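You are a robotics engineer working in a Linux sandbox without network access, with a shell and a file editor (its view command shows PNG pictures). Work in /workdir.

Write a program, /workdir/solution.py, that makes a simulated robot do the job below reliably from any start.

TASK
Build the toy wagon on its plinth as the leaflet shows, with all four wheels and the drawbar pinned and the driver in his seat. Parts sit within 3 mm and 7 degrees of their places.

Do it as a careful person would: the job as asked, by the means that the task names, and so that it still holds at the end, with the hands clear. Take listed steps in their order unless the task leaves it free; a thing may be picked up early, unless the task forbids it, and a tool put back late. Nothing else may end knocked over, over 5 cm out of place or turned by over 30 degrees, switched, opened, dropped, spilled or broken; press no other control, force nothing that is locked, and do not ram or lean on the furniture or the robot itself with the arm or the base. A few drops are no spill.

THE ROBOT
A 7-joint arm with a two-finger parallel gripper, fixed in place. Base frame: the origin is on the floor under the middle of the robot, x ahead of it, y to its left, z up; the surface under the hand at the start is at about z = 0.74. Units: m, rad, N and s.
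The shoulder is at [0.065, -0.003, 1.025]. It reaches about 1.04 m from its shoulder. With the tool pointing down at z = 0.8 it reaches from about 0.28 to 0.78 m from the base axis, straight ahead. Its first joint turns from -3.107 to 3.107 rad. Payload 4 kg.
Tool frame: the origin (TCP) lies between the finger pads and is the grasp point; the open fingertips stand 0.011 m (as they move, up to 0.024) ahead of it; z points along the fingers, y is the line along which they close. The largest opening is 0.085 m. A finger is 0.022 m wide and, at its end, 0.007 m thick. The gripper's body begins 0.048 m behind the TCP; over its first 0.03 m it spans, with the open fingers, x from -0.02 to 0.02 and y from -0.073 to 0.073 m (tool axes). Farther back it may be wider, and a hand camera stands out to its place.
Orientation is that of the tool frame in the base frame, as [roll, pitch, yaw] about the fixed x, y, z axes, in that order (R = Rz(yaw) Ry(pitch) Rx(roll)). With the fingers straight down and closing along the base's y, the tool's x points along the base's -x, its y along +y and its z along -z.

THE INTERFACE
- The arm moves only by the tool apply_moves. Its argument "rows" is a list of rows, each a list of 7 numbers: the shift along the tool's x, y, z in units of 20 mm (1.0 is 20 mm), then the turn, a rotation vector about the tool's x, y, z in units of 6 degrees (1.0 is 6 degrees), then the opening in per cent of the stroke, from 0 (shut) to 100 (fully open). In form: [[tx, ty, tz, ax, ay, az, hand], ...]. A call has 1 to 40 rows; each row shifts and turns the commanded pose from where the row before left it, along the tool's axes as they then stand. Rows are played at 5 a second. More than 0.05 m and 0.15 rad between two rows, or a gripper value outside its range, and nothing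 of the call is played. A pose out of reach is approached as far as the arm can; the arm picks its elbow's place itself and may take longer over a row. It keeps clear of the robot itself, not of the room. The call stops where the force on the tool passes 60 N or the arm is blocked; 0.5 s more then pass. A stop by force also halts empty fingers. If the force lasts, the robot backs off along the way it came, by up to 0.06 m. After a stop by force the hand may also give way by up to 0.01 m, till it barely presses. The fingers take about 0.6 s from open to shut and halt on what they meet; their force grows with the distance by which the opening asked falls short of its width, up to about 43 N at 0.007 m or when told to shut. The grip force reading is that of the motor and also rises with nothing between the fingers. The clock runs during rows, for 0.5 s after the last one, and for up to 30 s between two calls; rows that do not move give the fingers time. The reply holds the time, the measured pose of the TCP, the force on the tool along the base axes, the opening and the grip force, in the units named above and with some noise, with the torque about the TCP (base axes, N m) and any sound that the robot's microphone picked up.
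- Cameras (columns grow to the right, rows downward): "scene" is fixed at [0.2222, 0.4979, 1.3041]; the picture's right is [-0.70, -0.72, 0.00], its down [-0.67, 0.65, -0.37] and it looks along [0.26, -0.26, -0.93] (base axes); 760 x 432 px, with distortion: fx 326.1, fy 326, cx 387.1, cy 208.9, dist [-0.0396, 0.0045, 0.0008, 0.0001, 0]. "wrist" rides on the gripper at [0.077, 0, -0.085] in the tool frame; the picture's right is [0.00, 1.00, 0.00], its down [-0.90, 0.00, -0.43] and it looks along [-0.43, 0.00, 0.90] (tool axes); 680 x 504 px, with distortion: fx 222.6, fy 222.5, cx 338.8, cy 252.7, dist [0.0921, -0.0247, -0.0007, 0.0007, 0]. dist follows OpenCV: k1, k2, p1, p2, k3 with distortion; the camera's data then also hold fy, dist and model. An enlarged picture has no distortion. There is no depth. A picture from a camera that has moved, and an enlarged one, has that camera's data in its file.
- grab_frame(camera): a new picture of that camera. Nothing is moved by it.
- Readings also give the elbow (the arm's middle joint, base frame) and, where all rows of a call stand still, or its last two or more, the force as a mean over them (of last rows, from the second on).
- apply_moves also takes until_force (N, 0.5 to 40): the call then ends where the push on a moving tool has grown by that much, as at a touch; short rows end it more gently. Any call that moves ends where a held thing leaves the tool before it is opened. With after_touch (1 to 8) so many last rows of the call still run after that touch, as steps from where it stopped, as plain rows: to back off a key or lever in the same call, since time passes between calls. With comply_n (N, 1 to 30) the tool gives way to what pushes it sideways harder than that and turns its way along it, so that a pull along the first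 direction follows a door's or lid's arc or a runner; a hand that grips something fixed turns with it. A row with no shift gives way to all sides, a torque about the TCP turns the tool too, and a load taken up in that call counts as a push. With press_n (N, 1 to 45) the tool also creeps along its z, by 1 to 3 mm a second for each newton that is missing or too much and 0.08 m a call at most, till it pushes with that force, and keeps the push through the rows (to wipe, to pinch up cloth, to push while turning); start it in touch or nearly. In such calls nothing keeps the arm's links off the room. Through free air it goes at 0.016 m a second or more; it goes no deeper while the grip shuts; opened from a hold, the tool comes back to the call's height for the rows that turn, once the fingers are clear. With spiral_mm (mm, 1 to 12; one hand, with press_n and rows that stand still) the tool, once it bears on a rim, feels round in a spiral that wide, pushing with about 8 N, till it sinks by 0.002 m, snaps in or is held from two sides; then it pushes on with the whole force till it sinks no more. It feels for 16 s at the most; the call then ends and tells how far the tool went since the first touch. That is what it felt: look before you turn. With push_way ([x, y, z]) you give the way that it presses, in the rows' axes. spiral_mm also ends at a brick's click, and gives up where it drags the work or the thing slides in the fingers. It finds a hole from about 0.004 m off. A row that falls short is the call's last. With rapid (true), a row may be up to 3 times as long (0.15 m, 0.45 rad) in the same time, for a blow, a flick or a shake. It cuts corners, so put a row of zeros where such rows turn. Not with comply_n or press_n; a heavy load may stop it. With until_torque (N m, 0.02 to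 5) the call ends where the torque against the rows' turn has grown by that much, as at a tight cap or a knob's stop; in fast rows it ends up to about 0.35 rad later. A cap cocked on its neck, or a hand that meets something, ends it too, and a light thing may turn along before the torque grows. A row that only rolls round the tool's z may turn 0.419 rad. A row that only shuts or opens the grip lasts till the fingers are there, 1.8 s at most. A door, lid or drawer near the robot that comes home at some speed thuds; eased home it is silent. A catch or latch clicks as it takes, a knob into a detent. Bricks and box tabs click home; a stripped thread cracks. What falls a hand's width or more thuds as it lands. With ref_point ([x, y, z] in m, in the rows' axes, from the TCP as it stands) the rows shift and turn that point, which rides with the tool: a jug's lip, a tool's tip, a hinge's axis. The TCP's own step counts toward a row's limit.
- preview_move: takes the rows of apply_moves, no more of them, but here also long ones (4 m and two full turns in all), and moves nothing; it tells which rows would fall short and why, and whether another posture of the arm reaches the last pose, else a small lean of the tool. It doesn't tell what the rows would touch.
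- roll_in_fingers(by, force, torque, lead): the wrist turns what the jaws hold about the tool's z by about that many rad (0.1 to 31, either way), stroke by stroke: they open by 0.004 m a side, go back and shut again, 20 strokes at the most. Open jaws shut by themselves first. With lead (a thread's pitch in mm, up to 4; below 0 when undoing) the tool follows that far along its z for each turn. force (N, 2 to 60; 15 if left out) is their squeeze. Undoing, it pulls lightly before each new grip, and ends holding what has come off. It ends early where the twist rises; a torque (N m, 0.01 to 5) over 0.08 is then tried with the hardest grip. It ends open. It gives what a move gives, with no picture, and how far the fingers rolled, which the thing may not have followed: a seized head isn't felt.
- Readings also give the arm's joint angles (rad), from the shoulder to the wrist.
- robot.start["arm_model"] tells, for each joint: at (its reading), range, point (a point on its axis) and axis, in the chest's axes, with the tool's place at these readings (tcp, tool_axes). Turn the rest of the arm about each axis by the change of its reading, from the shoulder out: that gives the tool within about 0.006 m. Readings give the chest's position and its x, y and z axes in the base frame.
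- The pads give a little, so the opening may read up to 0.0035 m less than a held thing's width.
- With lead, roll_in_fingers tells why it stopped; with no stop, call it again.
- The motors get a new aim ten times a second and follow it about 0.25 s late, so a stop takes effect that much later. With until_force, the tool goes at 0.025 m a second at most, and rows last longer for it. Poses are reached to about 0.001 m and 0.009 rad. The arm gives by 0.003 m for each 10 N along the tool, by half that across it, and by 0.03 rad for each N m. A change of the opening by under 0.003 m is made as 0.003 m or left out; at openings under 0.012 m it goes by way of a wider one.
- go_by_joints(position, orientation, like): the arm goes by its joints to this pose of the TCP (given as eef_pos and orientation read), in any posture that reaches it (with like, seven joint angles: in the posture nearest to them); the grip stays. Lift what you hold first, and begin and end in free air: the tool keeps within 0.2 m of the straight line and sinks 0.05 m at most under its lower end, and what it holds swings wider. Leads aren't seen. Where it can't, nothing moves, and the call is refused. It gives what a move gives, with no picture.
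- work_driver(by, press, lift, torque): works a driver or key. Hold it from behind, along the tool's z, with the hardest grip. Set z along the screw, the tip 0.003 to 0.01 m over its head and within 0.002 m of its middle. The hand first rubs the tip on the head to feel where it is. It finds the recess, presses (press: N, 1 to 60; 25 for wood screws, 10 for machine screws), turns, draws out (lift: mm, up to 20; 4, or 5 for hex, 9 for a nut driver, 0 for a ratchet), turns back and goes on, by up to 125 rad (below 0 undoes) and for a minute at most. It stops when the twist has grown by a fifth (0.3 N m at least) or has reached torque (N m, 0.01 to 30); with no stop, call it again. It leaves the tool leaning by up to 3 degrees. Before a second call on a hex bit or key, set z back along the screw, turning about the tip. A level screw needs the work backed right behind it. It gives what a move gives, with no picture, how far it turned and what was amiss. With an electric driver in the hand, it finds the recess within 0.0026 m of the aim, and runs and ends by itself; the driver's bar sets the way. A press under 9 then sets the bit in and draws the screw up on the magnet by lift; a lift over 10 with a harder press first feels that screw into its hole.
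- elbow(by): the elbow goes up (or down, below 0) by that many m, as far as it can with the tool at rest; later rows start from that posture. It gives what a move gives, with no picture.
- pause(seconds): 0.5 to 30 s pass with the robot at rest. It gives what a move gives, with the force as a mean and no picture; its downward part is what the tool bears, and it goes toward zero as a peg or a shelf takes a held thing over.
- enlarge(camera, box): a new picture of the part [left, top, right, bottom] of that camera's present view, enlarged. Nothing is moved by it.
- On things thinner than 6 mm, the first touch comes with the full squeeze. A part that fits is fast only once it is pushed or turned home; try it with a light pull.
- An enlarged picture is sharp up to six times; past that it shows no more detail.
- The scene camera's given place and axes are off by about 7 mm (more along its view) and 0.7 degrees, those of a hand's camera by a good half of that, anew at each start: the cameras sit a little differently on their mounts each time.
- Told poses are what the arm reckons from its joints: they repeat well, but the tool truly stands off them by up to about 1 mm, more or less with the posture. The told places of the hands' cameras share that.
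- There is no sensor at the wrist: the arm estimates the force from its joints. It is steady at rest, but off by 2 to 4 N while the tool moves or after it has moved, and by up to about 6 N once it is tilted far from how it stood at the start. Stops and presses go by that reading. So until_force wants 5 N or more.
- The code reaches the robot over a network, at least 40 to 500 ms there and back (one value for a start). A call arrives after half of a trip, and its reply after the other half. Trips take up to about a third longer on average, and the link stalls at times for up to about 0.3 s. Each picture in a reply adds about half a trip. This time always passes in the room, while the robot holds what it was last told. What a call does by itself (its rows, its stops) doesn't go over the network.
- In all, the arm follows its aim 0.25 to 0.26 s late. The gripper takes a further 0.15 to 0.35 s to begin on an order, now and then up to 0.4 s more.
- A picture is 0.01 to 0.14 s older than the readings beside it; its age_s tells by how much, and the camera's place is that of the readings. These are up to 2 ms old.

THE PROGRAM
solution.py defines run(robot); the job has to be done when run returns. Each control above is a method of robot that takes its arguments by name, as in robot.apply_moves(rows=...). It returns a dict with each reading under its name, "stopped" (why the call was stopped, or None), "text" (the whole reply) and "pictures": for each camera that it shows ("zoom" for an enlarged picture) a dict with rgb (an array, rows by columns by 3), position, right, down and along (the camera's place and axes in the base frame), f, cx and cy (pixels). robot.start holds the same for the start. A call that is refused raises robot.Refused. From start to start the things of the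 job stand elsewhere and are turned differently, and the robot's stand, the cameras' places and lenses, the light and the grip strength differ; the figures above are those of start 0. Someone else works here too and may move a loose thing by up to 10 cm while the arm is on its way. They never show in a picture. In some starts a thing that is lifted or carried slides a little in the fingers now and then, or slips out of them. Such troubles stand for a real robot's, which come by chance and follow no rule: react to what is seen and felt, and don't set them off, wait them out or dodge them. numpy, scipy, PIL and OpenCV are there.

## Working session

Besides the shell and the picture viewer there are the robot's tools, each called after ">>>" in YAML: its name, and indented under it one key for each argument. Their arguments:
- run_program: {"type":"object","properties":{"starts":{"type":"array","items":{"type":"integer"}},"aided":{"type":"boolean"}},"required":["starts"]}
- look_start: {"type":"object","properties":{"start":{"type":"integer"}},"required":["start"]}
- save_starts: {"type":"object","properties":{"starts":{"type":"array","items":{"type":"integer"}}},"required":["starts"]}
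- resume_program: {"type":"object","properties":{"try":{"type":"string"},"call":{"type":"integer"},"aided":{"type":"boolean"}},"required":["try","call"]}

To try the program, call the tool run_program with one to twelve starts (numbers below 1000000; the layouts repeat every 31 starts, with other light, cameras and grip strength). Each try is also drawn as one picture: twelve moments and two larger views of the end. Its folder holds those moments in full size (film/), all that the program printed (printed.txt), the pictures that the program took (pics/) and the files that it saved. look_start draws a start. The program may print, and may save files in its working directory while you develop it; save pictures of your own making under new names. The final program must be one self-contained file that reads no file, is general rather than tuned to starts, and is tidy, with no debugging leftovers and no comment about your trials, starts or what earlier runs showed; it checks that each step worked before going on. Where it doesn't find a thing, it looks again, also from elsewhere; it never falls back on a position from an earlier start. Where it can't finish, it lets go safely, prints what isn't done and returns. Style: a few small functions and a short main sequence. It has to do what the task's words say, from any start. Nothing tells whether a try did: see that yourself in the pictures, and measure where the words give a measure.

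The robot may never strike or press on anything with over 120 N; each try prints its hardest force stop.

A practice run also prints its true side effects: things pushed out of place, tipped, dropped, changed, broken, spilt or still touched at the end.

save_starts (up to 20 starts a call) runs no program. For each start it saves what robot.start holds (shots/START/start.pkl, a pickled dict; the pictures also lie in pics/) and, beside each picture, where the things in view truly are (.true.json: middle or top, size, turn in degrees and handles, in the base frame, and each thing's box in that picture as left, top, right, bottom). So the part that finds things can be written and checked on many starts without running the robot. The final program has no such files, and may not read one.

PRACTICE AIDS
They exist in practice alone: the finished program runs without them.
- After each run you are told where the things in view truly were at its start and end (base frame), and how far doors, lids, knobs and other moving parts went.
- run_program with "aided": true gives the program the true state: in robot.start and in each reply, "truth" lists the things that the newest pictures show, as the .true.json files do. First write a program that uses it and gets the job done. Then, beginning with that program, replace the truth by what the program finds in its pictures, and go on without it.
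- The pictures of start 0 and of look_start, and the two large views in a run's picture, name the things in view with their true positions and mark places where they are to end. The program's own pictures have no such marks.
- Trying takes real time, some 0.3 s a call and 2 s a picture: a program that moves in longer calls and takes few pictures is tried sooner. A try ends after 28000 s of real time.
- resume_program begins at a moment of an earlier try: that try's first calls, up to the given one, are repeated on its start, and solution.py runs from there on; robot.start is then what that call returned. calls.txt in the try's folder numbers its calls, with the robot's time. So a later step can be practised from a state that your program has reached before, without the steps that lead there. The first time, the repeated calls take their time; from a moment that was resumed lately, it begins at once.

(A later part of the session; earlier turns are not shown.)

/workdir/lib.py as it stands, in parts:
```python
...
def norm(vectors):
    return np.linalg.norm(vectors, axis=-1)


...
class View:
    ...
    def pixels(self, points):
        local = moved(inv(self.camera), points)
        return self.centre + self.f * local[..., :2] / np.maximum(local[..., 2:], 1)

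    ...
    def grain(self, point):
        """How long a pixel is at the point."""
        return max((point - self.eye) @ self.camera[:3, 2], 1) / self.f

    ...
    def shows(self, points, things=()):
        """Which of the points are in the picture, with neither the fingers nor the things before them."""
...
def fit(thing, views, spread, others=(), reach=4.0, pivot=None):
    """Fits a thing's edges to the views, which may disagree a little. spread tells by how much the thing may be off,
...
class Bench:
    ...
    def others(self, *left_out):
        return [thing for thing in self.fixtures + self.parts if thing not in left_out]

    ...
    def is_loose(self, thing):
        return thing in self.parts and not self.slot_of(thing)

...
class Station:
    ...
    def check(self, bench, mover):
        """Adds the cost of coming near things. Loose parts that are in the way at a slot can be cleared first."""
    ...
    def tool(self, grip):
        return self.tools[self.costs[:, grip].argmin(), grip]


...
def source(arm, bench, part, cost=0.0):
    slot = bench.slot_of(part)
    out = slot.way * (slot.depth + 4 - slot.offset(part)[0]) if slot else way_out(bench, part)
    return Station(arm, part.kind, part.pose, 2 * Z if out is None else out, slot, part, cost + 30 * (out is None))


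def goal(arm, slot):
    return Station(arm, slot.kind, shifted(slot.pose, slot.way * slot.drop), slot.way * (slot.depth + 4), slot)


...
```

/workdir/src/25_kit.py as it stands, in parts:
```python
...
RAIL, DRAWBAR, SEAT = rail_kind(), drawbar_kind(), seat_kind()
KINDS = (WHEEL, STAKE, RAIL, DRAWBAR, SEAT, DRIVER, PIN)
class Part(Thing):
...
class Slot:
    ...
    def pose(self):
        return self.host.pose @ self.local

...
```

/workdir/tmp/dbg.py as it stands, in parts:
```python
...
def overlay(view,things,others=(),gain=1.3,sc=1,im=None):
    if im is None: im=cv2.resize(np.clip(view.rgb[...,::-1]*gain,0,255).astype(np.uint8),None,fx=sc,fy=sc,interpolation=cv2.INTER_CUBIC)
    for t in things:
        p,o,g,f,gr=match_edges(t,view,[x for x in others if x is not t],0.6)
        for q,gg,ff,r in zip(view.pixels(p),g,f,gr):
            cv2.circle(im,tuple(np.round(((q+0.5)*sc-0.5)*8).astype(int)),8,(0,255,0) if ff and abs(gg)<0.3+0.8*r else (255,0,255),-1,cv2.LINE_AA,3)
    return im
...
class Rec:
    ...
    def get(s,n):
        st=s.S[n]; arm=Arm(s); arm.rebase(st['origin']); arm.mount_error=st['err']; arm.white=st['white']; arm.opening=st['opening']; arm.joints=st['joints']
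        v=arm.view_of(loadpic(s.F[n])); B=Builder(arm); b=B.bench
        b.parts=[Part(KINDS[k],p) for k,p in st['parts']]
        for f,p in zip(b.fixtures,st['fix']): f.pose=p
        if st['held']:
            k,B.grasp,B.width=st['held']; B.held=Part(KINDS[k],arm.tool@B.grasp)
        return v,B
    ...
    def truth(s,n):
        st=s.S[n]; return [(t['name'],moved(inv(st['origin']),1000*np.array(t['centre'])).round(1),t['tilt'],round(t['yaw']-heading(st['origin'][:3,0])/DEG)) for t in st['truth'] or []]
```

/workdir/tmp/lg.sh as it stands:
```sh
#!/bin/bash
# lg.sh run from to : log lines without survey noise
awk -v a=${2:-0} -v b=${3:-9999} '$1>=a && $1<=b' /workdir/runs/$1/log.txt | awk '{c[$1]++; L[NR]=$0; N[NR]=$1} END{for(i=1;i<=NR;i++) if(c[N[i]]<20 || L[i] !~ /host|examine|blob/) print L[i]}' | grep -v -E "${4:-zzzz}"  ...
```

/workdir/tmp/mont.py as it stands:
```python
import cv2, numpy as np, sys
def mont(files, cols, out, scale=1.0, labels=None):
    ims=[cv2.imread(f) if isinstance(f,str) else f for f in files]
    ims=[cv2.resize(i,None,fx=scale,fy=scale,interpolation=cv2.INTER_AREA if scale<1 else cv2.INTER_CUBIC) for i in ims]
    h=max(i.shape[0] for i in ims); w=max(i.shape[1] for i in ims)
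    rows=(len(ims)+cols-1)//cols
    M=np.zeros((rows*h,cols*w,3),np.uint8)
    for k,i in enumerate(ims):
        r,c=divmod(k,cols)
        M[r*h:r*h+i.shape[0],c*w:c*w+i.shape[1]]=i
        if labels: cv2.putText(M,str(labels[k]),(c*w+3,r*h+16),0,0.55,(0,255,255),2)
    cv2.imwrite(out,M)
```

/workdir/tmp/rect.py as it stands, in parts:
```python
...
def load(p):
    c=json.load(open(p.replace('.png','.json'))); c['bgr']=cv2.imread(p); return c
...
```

>>> run_program:
  starts: [28,2,9]
  aided: true

```text
start 28: the program ran to its end; ended at 251 s after 119 calls; force stops 0; side effects: wagon pin3 is still touched; picture: runs/022_start28/film.png
truly, at the start (base frame, m): wooden linchpin middle [0.316, 0.502, 0.759], turned -105.0 degrees; wooden linchpin middle [0.719, 0.206, 0.759], turned -160.0 degrees; wooden linchpin middle [0.662, 0.157, 0.759], turned -128.0 degrees; wagon wheel middle [0.237, 0.526, 0.783], turned 46.0 degrees; wagon wheel middle [0.299, 0.59, 0.783], turned 46.0 degrees; wagon wheel middle [0.517, 0.255, 0.783], turned 46.0 degrees; wagon wheel middle [0.58, 0.319, 0.783], turned 46.0 degrees; turned stake middle [0.137, 0.638, 0.789], turned -44.0 degrees; turned stake middle [0.169, 0.607, 0.789], turned -44.0 degrees; turned stake middle [0.2, 0.639, 0.789], turned -44.0 degrees; side rail middle [0.629, 0.264, 0.757], turned 168.0 degrees; side rail middle [0.533, 0.043, 0.757], turned 48.0 degrees; drawbar middle [0.28, 0.31, 0.757], turned 158.0 degrees; wagon seat middle [0.414, 0.149, 0.773], turned 169.0 degrees; toy driver middle [0.358, 0.263, 0.778], turned 96.0 degrees; wagon chassis middle [0.412, 0.427, 0.795], turned -44.0 degrees
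truly, at the end (base frame, m): wooden linchpin middle [0.358, 0.34, 0.847], turned -131.0 degrees; wooden linchpin middle [0.716, 0.205, 0.759], turned -160.0 degrees; wooden linchpin middle [0.66, 0.155, 0.759], turned -128.0 degrees; wagon wheel middle [0.237, 0.526, 0.783], turned 46.0 degrees; wagon wheel middle [0.299, 0.59, 0.783], turned 46.0 degrees; wagon wheel middle [0.517, 0.255, 0.783], turned 46.0 degrees; wagon wheel middle [0.58, 0.319, 0.783], turned 46.0 degrees; turned stake middle [0.137, 0.638, 0.789], turned -44.0 degrees; turned stake middle [0.169, 0.607, 0.789], turned -44.0 degrees; side rail middle [0.629, 0.264, 0.757], turned 168.0 degrees; side rail middle [0.533, 0.043, 0.757], turned 48.0 degrees; drawbar middle [0.324, 0.336, 0.792], turned -44.0 degrees; wagon seat middle [0.414, 0.149, 0.773], turned 169.0 degrees; toy driver middle [0.358, 0.263, 0.778], turned 96.0 degrees; wagon chassis middle [0.413, 0.427, 0.795], turned -44.0 degrees; grey jig board middle [0.371, 0.384, 0.765], turned -44.0 degrees
78:Setback: the linchpin has slipped out of the fingers | 119:Setback: the linchpin has slid too far in the fingers | 119:WATCHDOG setbacks | 119 calls 238s cpu 33s

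start 2: the program ran to its end; ended at 457 s after 216 calls; force stops 0; side effects: none; picture: runs/022_start2/film.png
truly, at the start (base frame, m): wooden linchpin middle [0.091, 0.427, 0.759], turned 34.0 degrees; wooden linchpin middle [0.158, 0.541, 0.759], turned -101.0 degrees; wooden linchpin middle [0.142, 0.353, 0.759], turned 153.0 degrees; wooden linchpin middle [0.576, 0.15, 0.759], turned -170.0 degrees; wooden linchpin middle [0.357, 0.306, 0.759], turned 23.0 degrees; wagon wheel middle [0.234, 0.502, 0.783], turned 50.0 degrees; wagon wheel middle [0.292, 0.57, 0.783], turned 50.0 degrees; wagon wheel middle [0.532, 0.25, 0.783], turned 50.0 degrees; wagon wheel middle [0.59, 0.319, 0.783], turned 50.0 degrees; turned stake middle [0.127, 0.607, 0.789], turned -40.0 degrees; turned stake middle [0.156, 0.641, 0.789], turned -40.0 degrees; turned stake middle [0.161, 0.578, 0.789], turned -40.0 degrees; turned stake middle [0.19, 0.612, 0.789], turned -40.0 degrees; side rail middle [0.675, 0.32, 0.757], turned -66.0 degrees; side rail middle [0.696, 0.159, 0.757], turned 116.0 degrees; drawbar middle [0.19, 0.686, 0.757], turned -126.0 degrees
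truly, at the end (base frame, m): wooden linchpin middle [0.158, 0.543, 0.759], turned -101.0 degrees; wooden linchpin middle [0.578, 0.151, 0.759], turned -170.0 degrees; wooden linchpin middle [0.36, 0.348, 0.813], turned 40.0 degrees; wagon wheel middle [0.234, 0.502, 0.783], turned 50.0 degrees; wagon wheel middle [0.292, 0.57, 0.783], turned 50.0 degrees; wagon wheel middle [0.533, 0.25, 0.783], turned 50.0 degrees; wagon wheel middle [0.59, 0.319, 0.783], turned 50.0 degrees; turned stake middle [0.433, 0.391, 0.837], turned -86.0 degrees; turned stake middle [0.39, 0.427, 0.837], turned -70.0 degrees; turned stake middle [0.491, 0.46, 0.837], turned -85.0 degrees; turned stake middle [0.448, 0.496, 0.837], turned -71.0 degrees; side rail middle [0.419, 0.461, 0.864], turned -40.0 degrees; side rail middle [0.696, 0.159, 0.757], turned 116.0 degrees; drawbar middle [0.335, 0.318, 0.792], turned -40.0 degrees; wagon seat middle [0.463, 0.199, 0.77], turned -49.0 degrees; toy driver middle [0.499, 0.214, 0.763], turned -95.0 degrees
32:Setback: the seat has slipped out of the fingers | 216:Setback: no grip is found that brings a side rail to its place | 216:WATCHDOG setbacks | 216 calls 620s cpu 41s

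start 9: the program ran to its end; ended at 418 s after 207 calls; force stops 0; side effects: none; picture: runs/022_start9/film.png
truly, at the start (base frame, m): wooden linchpin middle [0.328, -0.09, 0.759], turned -23.0 degrees; wooden linchpin middle [0.605, 0.244, 0.759], turned -63.0 degrees; wooden linchpin middle [0.33, 0.035, 0.759], turned -92.0 degrees; wooden linchpin middle [0.393, -0.296, 0.759], turned -155.0 degrees; wooden linchpin middle [0.291, -0.109, 0.759], turned 173.0 degrees; wagon wheel middle [0.468, 0.085, 0.783], turned 1.0 degrees; wagon wheel middle [0.558, 0.086, 0.783], turned 1.0 degrees; wagon wheel middle [0.473, -0.305, 0.783], turned 1.0 degrees; wagon wheel middle [0.563, -0.304, 0.783], turned 1.0 degrees; turned stake middle [0.477, 0.235, 0.789], turned -89.0 degrees; turned stake middle [0.522, 0.235, 0.789], turned -89.0 degrees; turned stake middle [0.478, 0.19, 0.789], turned -89.0 degrees; turned stake middle [0.523, 0.19, 0.789], turned -89.0 degrees; side rail middle [0.615, -0.225, 0.757], turned 40.0 degrees; side rail middle [0.491, -0.495, 0.757], turned 18.0 degrees; drawbar middle [0.374, 0.318, 0.757], turned -67.0 degrees
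truly, at the end (base frame, m): wooden linchpin middle [0.341, -0.153, 0.759], turned 77.0 degrees; wooden linchpin middle [0.606, 0.242, 0.759], turned -63.0 degrees; wooden linchpin middle [0.329, 0.032, 0.759], turned -92.0 degrees; wooden linchpin middle [0.395, -0.295, 0.759], turned -155.0 degrees; wooden linchpin middle [0.434, -0.111, 0.812], turned 176.0 degrees; wagon wheel middle [0.468, 0.084, 0.783], turned 1.0 degrees; wagon wheel middle [0.558, 0.086, 0.783], turned 1.0 degrees; wagon wheel middle [0.473, -0.305, 0.783], turned 1.0 degrees; wagon wheel middle [0.563, -0.304, 0.783], turned 1.0 degrees; turned stake middle [0.515, -0.138, 0.837], turned -135.0 degrees; turned stake middle [0.514, -0.082, 0.837], turned -134.0 degrees; turned stake middle [0.604, -0.137, 0.837], turned -119.0 degrees; turned stake middle [0.603, -0.081, 0.837], turned -135.0 degrees; side rail middle [0.558, -0.081, 0.864], turned 90.0 degrees; side rail middle [0.491, -0.495, 0.757], turned 18.0 degrees; drawbar middle [0.395, -0.112, 0.792], turned -89.0 degrees
47:Setback: things have moved at the linchpin | 207:Setback: no grip is found that brings a side rail to its place | 207:WATCHDOG setbacks | 207 calls 592s cpu 41s
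```

```bash
cd /workdir && tmp/lg.sh 022_start2 20 216 'track|STEP|host|loose|blob'
```

```text
 20 route 9 [([-219, -40, -53], 9, [-162, -153, -48])]
 24 route 9 [([-219, -40, -53], 9, [-162, -153, -48])]
 30 shut 56 of 56 [-0.6 0. 0.4] [-0.1 0.6 -0.6]
 32 stopped: row 11: the held thing left the tool; the command
 32 Setback: the seat has slipped out of the fingers
 40 route 17.3 [([64, 309, -58], 25, [-88, 0, -22])]
 44 route 17.3 [([65, 307, -58], 25, [-88, 0, -22])]
 50 shut 47.9 of 48 [0.1 1. -0.2] [-0.8 0.9 0.7]
 54 in hand [0.3 -0. 0.1] [-1.7 -0.5 -0. ] 0.78 1
 57 pushed [-0.7 0.6 0.1] of 26 [-1.7 2.1 0. ]
 61 examine drawbar [-88. 1. -22.] [-1.6 0.4 0.8] 0.69
 61 route 24.2 [([-111, -5, -56], 7, [-130, 346, -52]), ([-130, 346, -60], 0, [-88, 1, -26])]
 65 route 24.2 [([-110, -5, -56], 7, [-130, 346, -52]), ([-130, 346, -60], 0, [-88, 1, -26])]
 71 shut 14 of 14 [-0.3 0.3 -0.3] [-3. 1.3 2.1]
 75 in hand [0.4 0.5 0.2] [-1.4 1.3 0.8] 0.77 1
 78 pushed [8.7 1.2 0.1] of 26 [1. 0.8 1.3]
 82 examine linchpin [-130. 347. -59.] [0.1 0.1 1.2] 0.99
 82 route 12.5 [([-130, 347, -59], 0, [-88, 1, -26])]
 84 examine linchpin [-129. 345. -58.] [-1.4 0.3 0.8] 0.96
 88 shut 13.6 of 14 [0.4 0. 0.4] [-0.7 2. 0.7]
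 92 in hand [0.2 0.4 0.1] [0.3 -0.3 -0.5] 0.79 1
 96 twisted 4.5 [25.1 1. 0.3] sunk -0 [-2.7 1.8 0.2]
 98 twisted 2.6 [22.5 0.9 0.1] sunk -0.1 [-1.8 1.5 3.6]
 100 twisted 3.7 [20. 0.4 0.1] sunk -0.1 [-2.1 1.9 4.7]
 102 twisted 3.6 [16.9 0.4 0.2] sunk 0.1 [-3.5 1.7 5.4]
 104 twisted 3.8 [14.5 0.6 0.4] sunk -0.1 [-1.9 2.4 6.7]
 106 twisted 3.7 [11.3 0.7 0.3] sunk -0.1 [-3.8 1.3 4.5]
 108 twisted 4.4 [7.9 0.6 0.1] sunk 0.1 [-2.9 3. 4. ]
 110 twisted 4.1 [4.8 0.8 0.2] sunk 0 [-1.4 2.5 3.9]
 112 twisted 4.1 [0.7 0.9 0.1] sunk 0 [-3.4 0.9 4.1]
 114 twisted 1 [-0.7 0.7 0.1] sunk 0 [-4.4 -0. 2.1]
 118 examine linchpin [-88. 0. -26.] [0.9 0.7 1.7] 0.95
 118 route 11.8 [([6, 301, -60], 6, [82, 28, -11])]
 120 examine stake [6. 299. -58.] [-1.5 1.1 0.7] 0.96
 124 shut 14.7 of 15 [0.2 0.2 0.1] [-1. 1.7 0. ]
 128 in hand [0.4 0.1 0.3] [0.3 0.7 -0.1] 0.76 1
 131 pushed [-0.8 0.7 0.3] of 11 [-1.6 1.3 1.1]
 135 examine stake [82. 28. -11.] [-0.9 0.8 0.4] 0.82
 135 route 12.5 [([-39, 300, -59], 6, [82, -28, -11])]
 137 examine stake [-39. 300. -58.] [-2.1 0.6 0.1] 0.96
 141 shut 14.7 of 15 [-0.6 0.3 0. ] [0.1 0.8 0.1]
 145 in hand [0.4 0.4 0.3] [0.4 -0.5 -0.2] 0.87 1
 148 pushed [-0.5 0.7 0.2] of 11 [-1.3 0.8 1.4]
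 152 examine stake [82. -28. -11.] [-0.6 0.3 0.1] 0.87
 152 route 12.2 [([5, 345, -59], 6, [-8, 28, -11])]
 154 examine stake [6. 345. -58.] [-2.3 0.4 0.1] 0.96
 158 shut 14.7 of 15 [-0. -0.1 -0.2] [0. 1.3 0.7]
 162 in hand [-0.7 0.6 1.2] [0.3 1. 0.1] 0.88 1
 165 pushed [-0.5 0.4 0.3] of 11 [-0.1 0.7 1. ]
 169 examine stake [-8. 28. -11.] [-0.8 0.4 0.4] 0.92
 169 route 12.7 [([-39, 345, -58], 6, [-8, -28, -11])]
 171 examine stake [-39. 345. -58.] [-2.2 0.4 0.1] 0.94
 175 shut 14.7 of 15 [-0. 0.1 0.2] [-1. 1.2 0.2]
 179 in hand [0.2 0.5 0.1] [-0.1 -0.1 0. ] 0.88 1
 182 stopped: row 7: force
 182 pushed [9.3 0.2 0.3] of 11 [-0.8 0.8 1.3]
 184 in hand [-0.1 0.1 -0.1] [-0.1 -0.1 -0. ] 0.88 1
 187 pushed [-1.1 0.7 0.4] of 11 [-0.3 1.4 0.7]
 191 examine stake [-8. -28. -11.] [-2.3 0.1 0.5] 0.95
 195 examine stake [-8. -28. -11.] [-1.6 0.1 0.1] 0.75
 195 route 12.3 [([93, -258, -58], 7, [37, 28, 51])]
 199 route 12.3 [([93, -260, -58], 7, [37, 28, 51])]
 205 shut 19.9 of 20 [-0.3 0.4 0.5] [-0.7 -0.1 -1.2]
 209 in hand [0.2 -0.2 -0.1] [-0.3 -0.4 -0.2] 0.96 1
 212 pushed [-0.6 0.2 0.2] of 12 [-1.3 1.3 -0.1]
 216 examine side rail [37. 27. 51.] [-1.3 0.3 0.5] 0.89
 216 Setback: no grip is found that brings a side rail to its place
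 216 WATCHDOG setbacks
```

View /workdir/runs/022_start2/film.png

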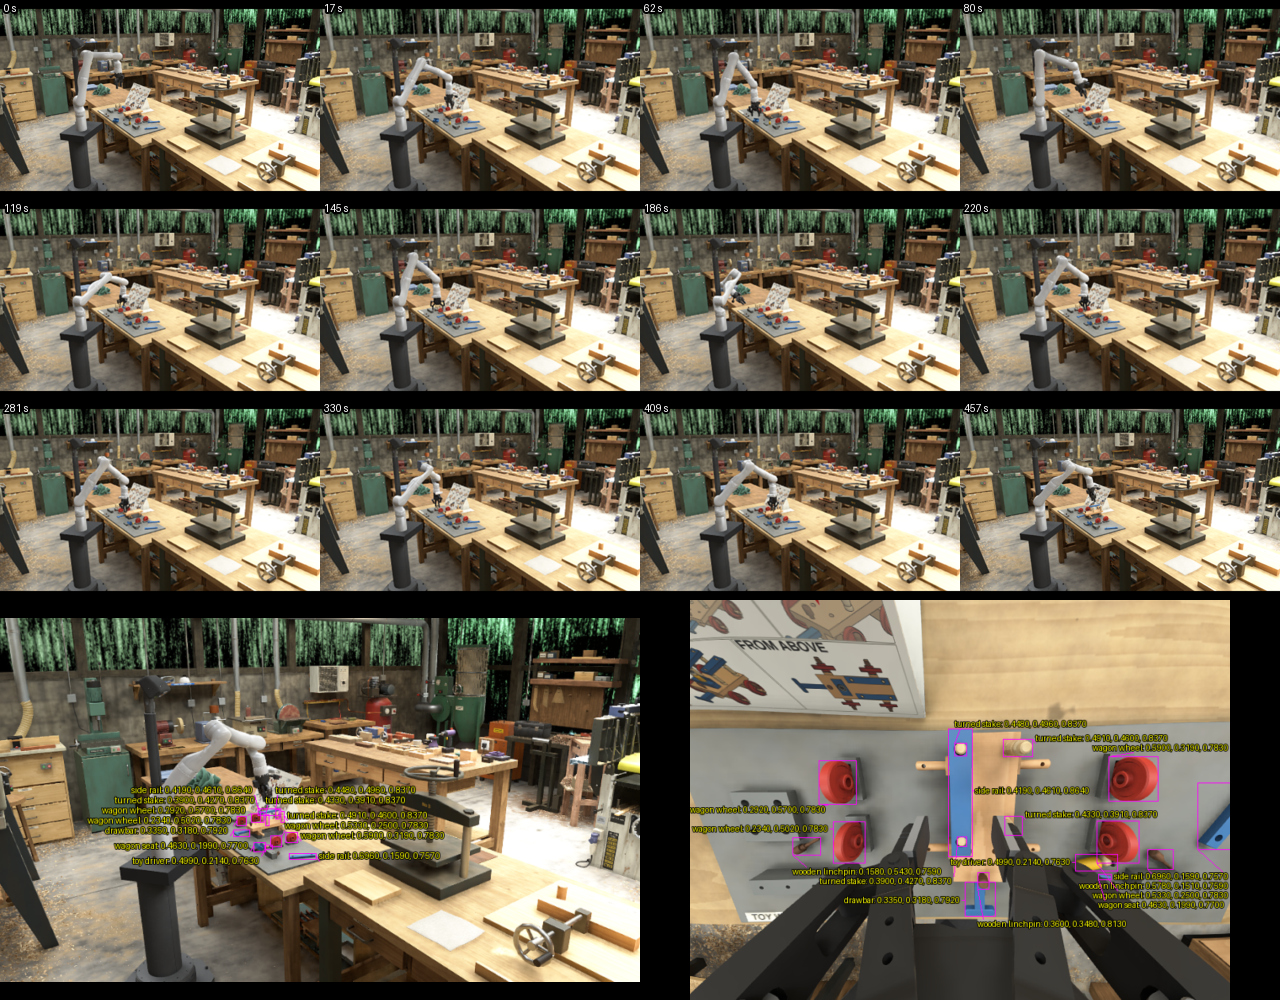

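```bash
cd /workdir && tmp/lg.sh 022_start28 20 120 'track|STEP|host|blob' | tail -32; echo;  tmp/lg.sh 022_start9 41 56 'STEP|host'; cat > tmp/t9.py <<'E'
from dbg import *
for run,n,k in (('022_start2',216,15),('022_start9',207,15)):
    v,B=Rec(run).get(n); b=B.bench; g=goal(B.arm,b.places[k]); p=[p for p in b.parts if p.kind is RAIL and b.is_loose(p)][0]; s=source(B.arm,b,p)
    print(p.pose.round(2)[:3].tolist(), B.arm.shoulder)
    for st in (s,g):
        print(st.costs.min(0).round(0)[:18]); st.check(b,p); print(st.costs.min(0).round(0)[:18])
E
python3 tmp/t9.py
```

```text
 38 in hand [0. -0.2 0.1] [-0.1 -0.1 0.3] 0.82 1
 41 pushed [-0.1 0.6 0.1] of 26 [-0.5 0.5 -1. ]
 45 examine drawbar [-87. 0. -22.] [10.5 1.1 2.3] 0.75
 49 examine drawbar [-88. 0. -22.] [-0.6 0.9 1.9] 0.8
 49 route 23.1 [([7, 444, -75], 53, [-131, 266, -52]), ([-131, 266, -60], 0, [-88, 0, -26])]
 55 shut 13.7 of 14 [0.4 -0. -0.3] [1.1 1.1 1. ]
 59 (loose [-0.5 0.3 0.1] [0.2 0.4 -0.1] 0.96 0.92
 59 in hand [-0.2 0.3 -0.2] [0.1 0.2 -0. ] 0.92 1
 62 pushed [9. 0.9 0.2] of 26 [1.1 1.9 -0.1]
 66 examine linchpin [-130. 265. -58.] [-2.1 0.7 0.2] 1
 70 examine linchpin [-130. 265. -59.] [-0.6 0.1 0.5] 0.99
 70 route 11.7 [([-130, 265, -60], 0, [-88, 0, -26])]
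 72 examine linchpin [-130. 264. -58.] [-0.7 0.3 0.6] 0.95
 76 shut 13.7 of 14 [-0.9 -0.3 -0.4] [0.5 -0.2 1.2]
 78 stopped: row 7: the held thing left the tool; the commande
 78 Setback: the linchpin has slipped out of the fingers
 86 route 25.3 [([-79, 48, -61], 3, [-131, 265, -52]), ([-131, 265, -60], 0, [-88, 0, -26])]
 90 route 25.6 [([-79, 47, -61], 3, [-131, 265, -52]), ([-131, 265, -60], 0, [-88, 0, -26])]
 96 shut 13.7 of 14 [0.3 0.6 -0.4] [1. 1.7 -0.6]
 100 (loose [0.3 0.1 -1. ] [0.3 0.5 -0.2] 0.8 0.71
 100 in hand [0.3 0.1 -1. ] [0.3 0.5 -0.2] 0.8 1
 103 pushed [8.5 0.6 0.4] of 26 [-0.3 1.2 0.5]
 107 examine linchpin [-132. 266. -59.] [0.5 0.4 0.1] 0.94
 107 route 13.2 [([-131, 266, -59], 0, [-88, 0, -26])]
 109 examine linchpin [-130. 264. -58.] [-0.8 0.4 0.6] 0.95
 113 shut 13.9 of 14 [-0.7 0.2 0.4] [0.4 1. 1.3]
 117 (loose [-3.8 0.1 -7. ] [0.2 -58.5 -0. ] 0.78 0.68
 117 in hand [-3.8 0.1 -7. ] [0.2 -58.5 -0. ] 0.78 63
 119 (loose [8.7 -0.1 4. ] [-0.5 7.2 -0.7] 0.77 0.56
 119 in hand [8.7 -0.1 4. ] [-0.5 7.2 -0.7] 0.77 5
 119 Setback: the linchpin has slid too far in the fingers
 119 WATCHDOG setbacks

 41 examine drawbar [-87. 0. -22.] [0.4 1.6 3.5] 0.69
 41 route 25.9 [([-232, -19, -56], 8, [-132, -304, -52]), ([-132, -304, -60], 0, [-87, 0, -26])]
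 45 track linchpin [-192. 21.3 -56. ] 0.99
 45 blob linchpin [-228.6 4.4 -56. ] [1. 0.01 0. ] 0.85
 45 route 25.9 [([-231, -18, -56], 8, [-132, -304, -52]), ([-132, -304, -60], 0, [-87, 0, -26])]
 47 track linchpin [-192. 21.3 -56. ] 0
 47 track linchpin [-228. 5.1 -56. ] 0.84
 47 blob linchpin [-181.8 -39.1 -56.2] [1. 0. -0.] 0.8
 47 Setback: things have moved at the linchpin
 55 route 27 [([-232, -19, -56], 10, [-132, -305, -52]), ([-132, -305, -60], 0, [-87, 0, -26])]
[[-0.91, -0.4, 0.01, -15.84], [0.4, -0.91, 0.03, -379.69], [-0.0, 0.03, 1.0, -60.11]] [-546.73    1.19  209.75]
[3. 2. 2. 2. 2. 0. 2. 0. 0. 0. 0. 2. 0. 2. 2. 2. 2. 3.]
[inf inf inf inf inf inf inf inf inf inf inf inf inf inf inf inf inf inf]
[4. 3. 4. 1. 4. 0. 0. 0. 0. 0. 0. 0. 0. 4. 1. 4. 3. 4.]
[4. 3. 4. 1. 4. 0. 0. 0. 0. 0. 0. 0. 0. 4. 1. 4. 3. 4.]
[[0.3, 0.95, -0.09, -36.16], [-0.96, 0.29, -0.04, -386.34], [-0.01, 0.1, 1.0, -60.75]] [-461.08  111.67  209.13]
[3. 2. 1. 1. 1. 0. 1. 0. 0. 0. 0. 1. 0. 1. 1. 1. 2. 3.]
[inf inf inf inf inf inf inf inf inf inf inf inf inf inf inf inf inf inf]
[3. 3. 1. 1. 0. 0. 0. 0. 0. 0. 0. 0. 0. 0. 1. 1. 3. 3.]
[3. 3. 1. 1. 0. 0. 0. 0. 0. 0. 0. 0. 0. 0. 1. 1. 3. 3.]
```

```bash
cd /workdir && cat > tmp/show.py <<'E'
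from dbg import *
# show.py run:n ... : pictures with the model as it stood one call later
ims=[];L=[]
for a in sys.argv[1:]:
    run,n=a.split(':'); n=int(n); R=Rec(run); v,B=R.get(n)
    nx=[s for s in pickle.load(open(R.dir+'/states.pkl','rb'))['states'] if s['n']==n+1]
    if nx:
        st=nx[0]; B.bench.parts=[Part(KINDS[k],p) for k,p in st['parts']]
        for f,p in zip(B.bench.fixtures,st['fix']): f.pose=p
        if st['held'] and B.held: B.held.pose=B.arm.tool@st['held'][1]
    T=B.bench.parts+([B.held] if B.held else [])
    ims.append(overlay(v,T,B.bench.others()+T[-1:],gain=150/np.percentile(v.rgb,70))); L.append(a)
    if B.held: print(a,[t for t in R.truth(n) if norm(t[1]-B.held.middle)<40],B.held.middle)
mont(ims,min(len(ims),2 if len(ims)<5 else 3),'/workdir/tmp/a.png',0.85 if len(ims)<5 else 0.7,L)
E
python3 tmp/show.py 022_start28:117 022_start28:119 022_start28:45 022_start28:109
```

```text
022_start28:117 [('wooden linchpin', array([-88.4,   0.2,  29.9]), 1, -160)] [-80.55  13.17  50.3 ]
022_start28:119 [('wooden linchpin', array([-100.8,  -21.5,   31.9]), 57, -177)] [-87.75   0.84  30.23]
```

View /workdir/tmp/a.png

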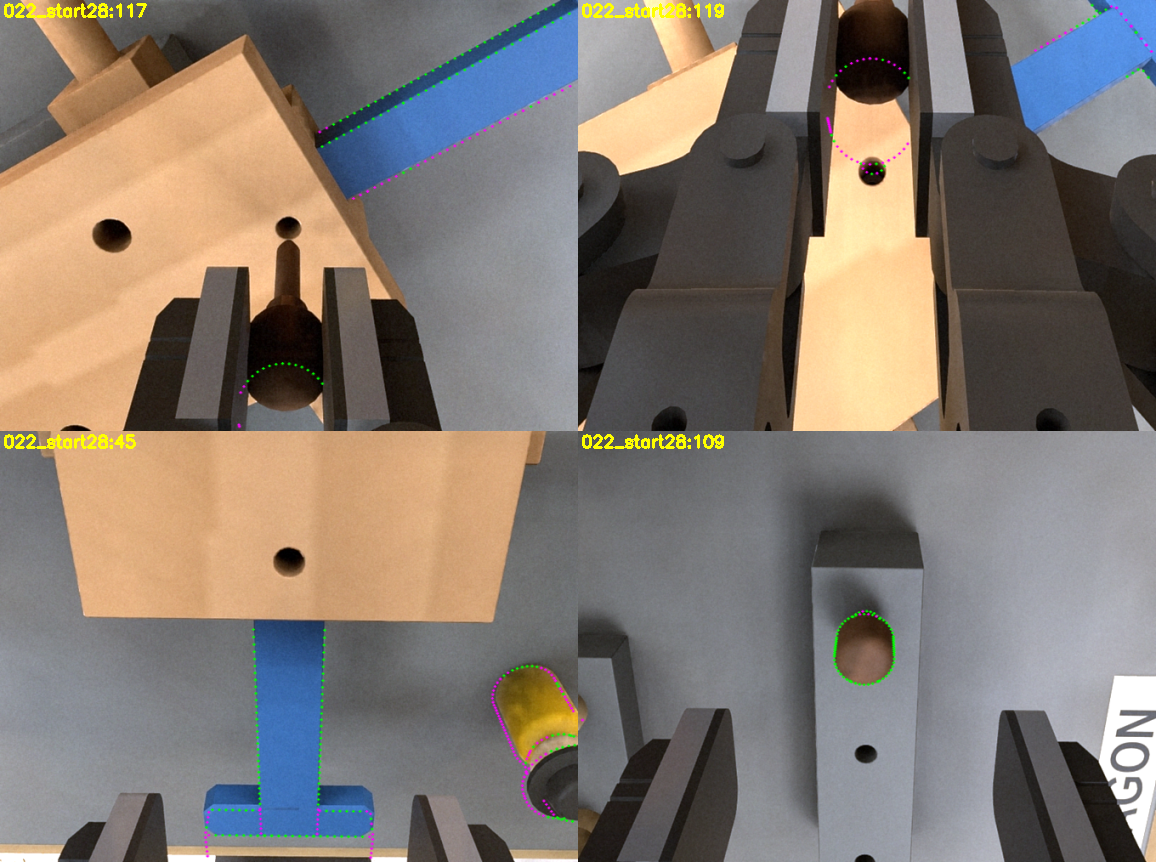

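```bash
cd /workdir && cat > tmp/crops.py <<'E'
from dbg import *
# crops.py KIND count run... : sharpest views of a kind, refitted with the present shape
kind=getattr(lib,sys.argv[1]); C=[]
for run in sys.argv[3:]:
    R=Rec(run); ST={s['n']:s for s in pickle.load(open(R.dir+'/states.pkl','rb'))['states']}
    for n in R.S:
        if n+1 not in ST: continue
        v,B=R.get(n); B.bench.parts=[Part(KINDS[k],p) for k,p in ST[n+1]['parts']]
        for p in B.bench.parts+([B.held] if B.held else []):
            if p.kind is kind and v.shows(p.corners).mean()>0.6: C.append((v.grain(p.middle),run,n,v,p,B))
C.sort(key=lambda c:c[0]); ims=[];L=[]
for g,run,n,v,p,B in C[:int(sys.argv[2])]:
    p.pose,sc=fit(p,[v],(2,2,1,2,2,3),B.bench.others(p),3)
    px=v.pixels(p.corners); c=(px.min(0)+px.max(0))/2; h=np.ptp(px,axis=0).max()/2+8; s=230/h
    im=overlay(v,[p],B.bench.others(),gain=150/np.percentile(v.rgb,70),sc=s)
    ims.append(cv2.getRectSubPix(im,(460,460),tuple(float(x) for x in (c+.5)*s))); L.append(f'{run[-7:]}:{n} {sc:.2f} {s/g:.1f}px/mm')
mont(ims,3,f'/workdir/tmp/c_{sys.argv[1]}.png',1,L)
E
R="022_start2 022_start9 022_start28"; python3 tmp/crops.py DRIVER 3 $R 021_start0 021_start20 & python3 tmp/crops.py SEAT 3 $R; wait; python3 tmp/crops.py STAKE 1 $R & python3 tmp/crops.py DRAWBAR 2 $R; wait; python3 -c "
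import cv2,numpy as np
r=lambda k:cv2.imread(f'tmp/c_{k}.png')
cv2.imwrite('tmp/a.png',np.vstack([r('DRIVER'),r('SEAT'),np.hstack([r('STAKE')[:,:460],r('DRAWBAR')[:,:920]])]))"
```

```text
(no output)
```

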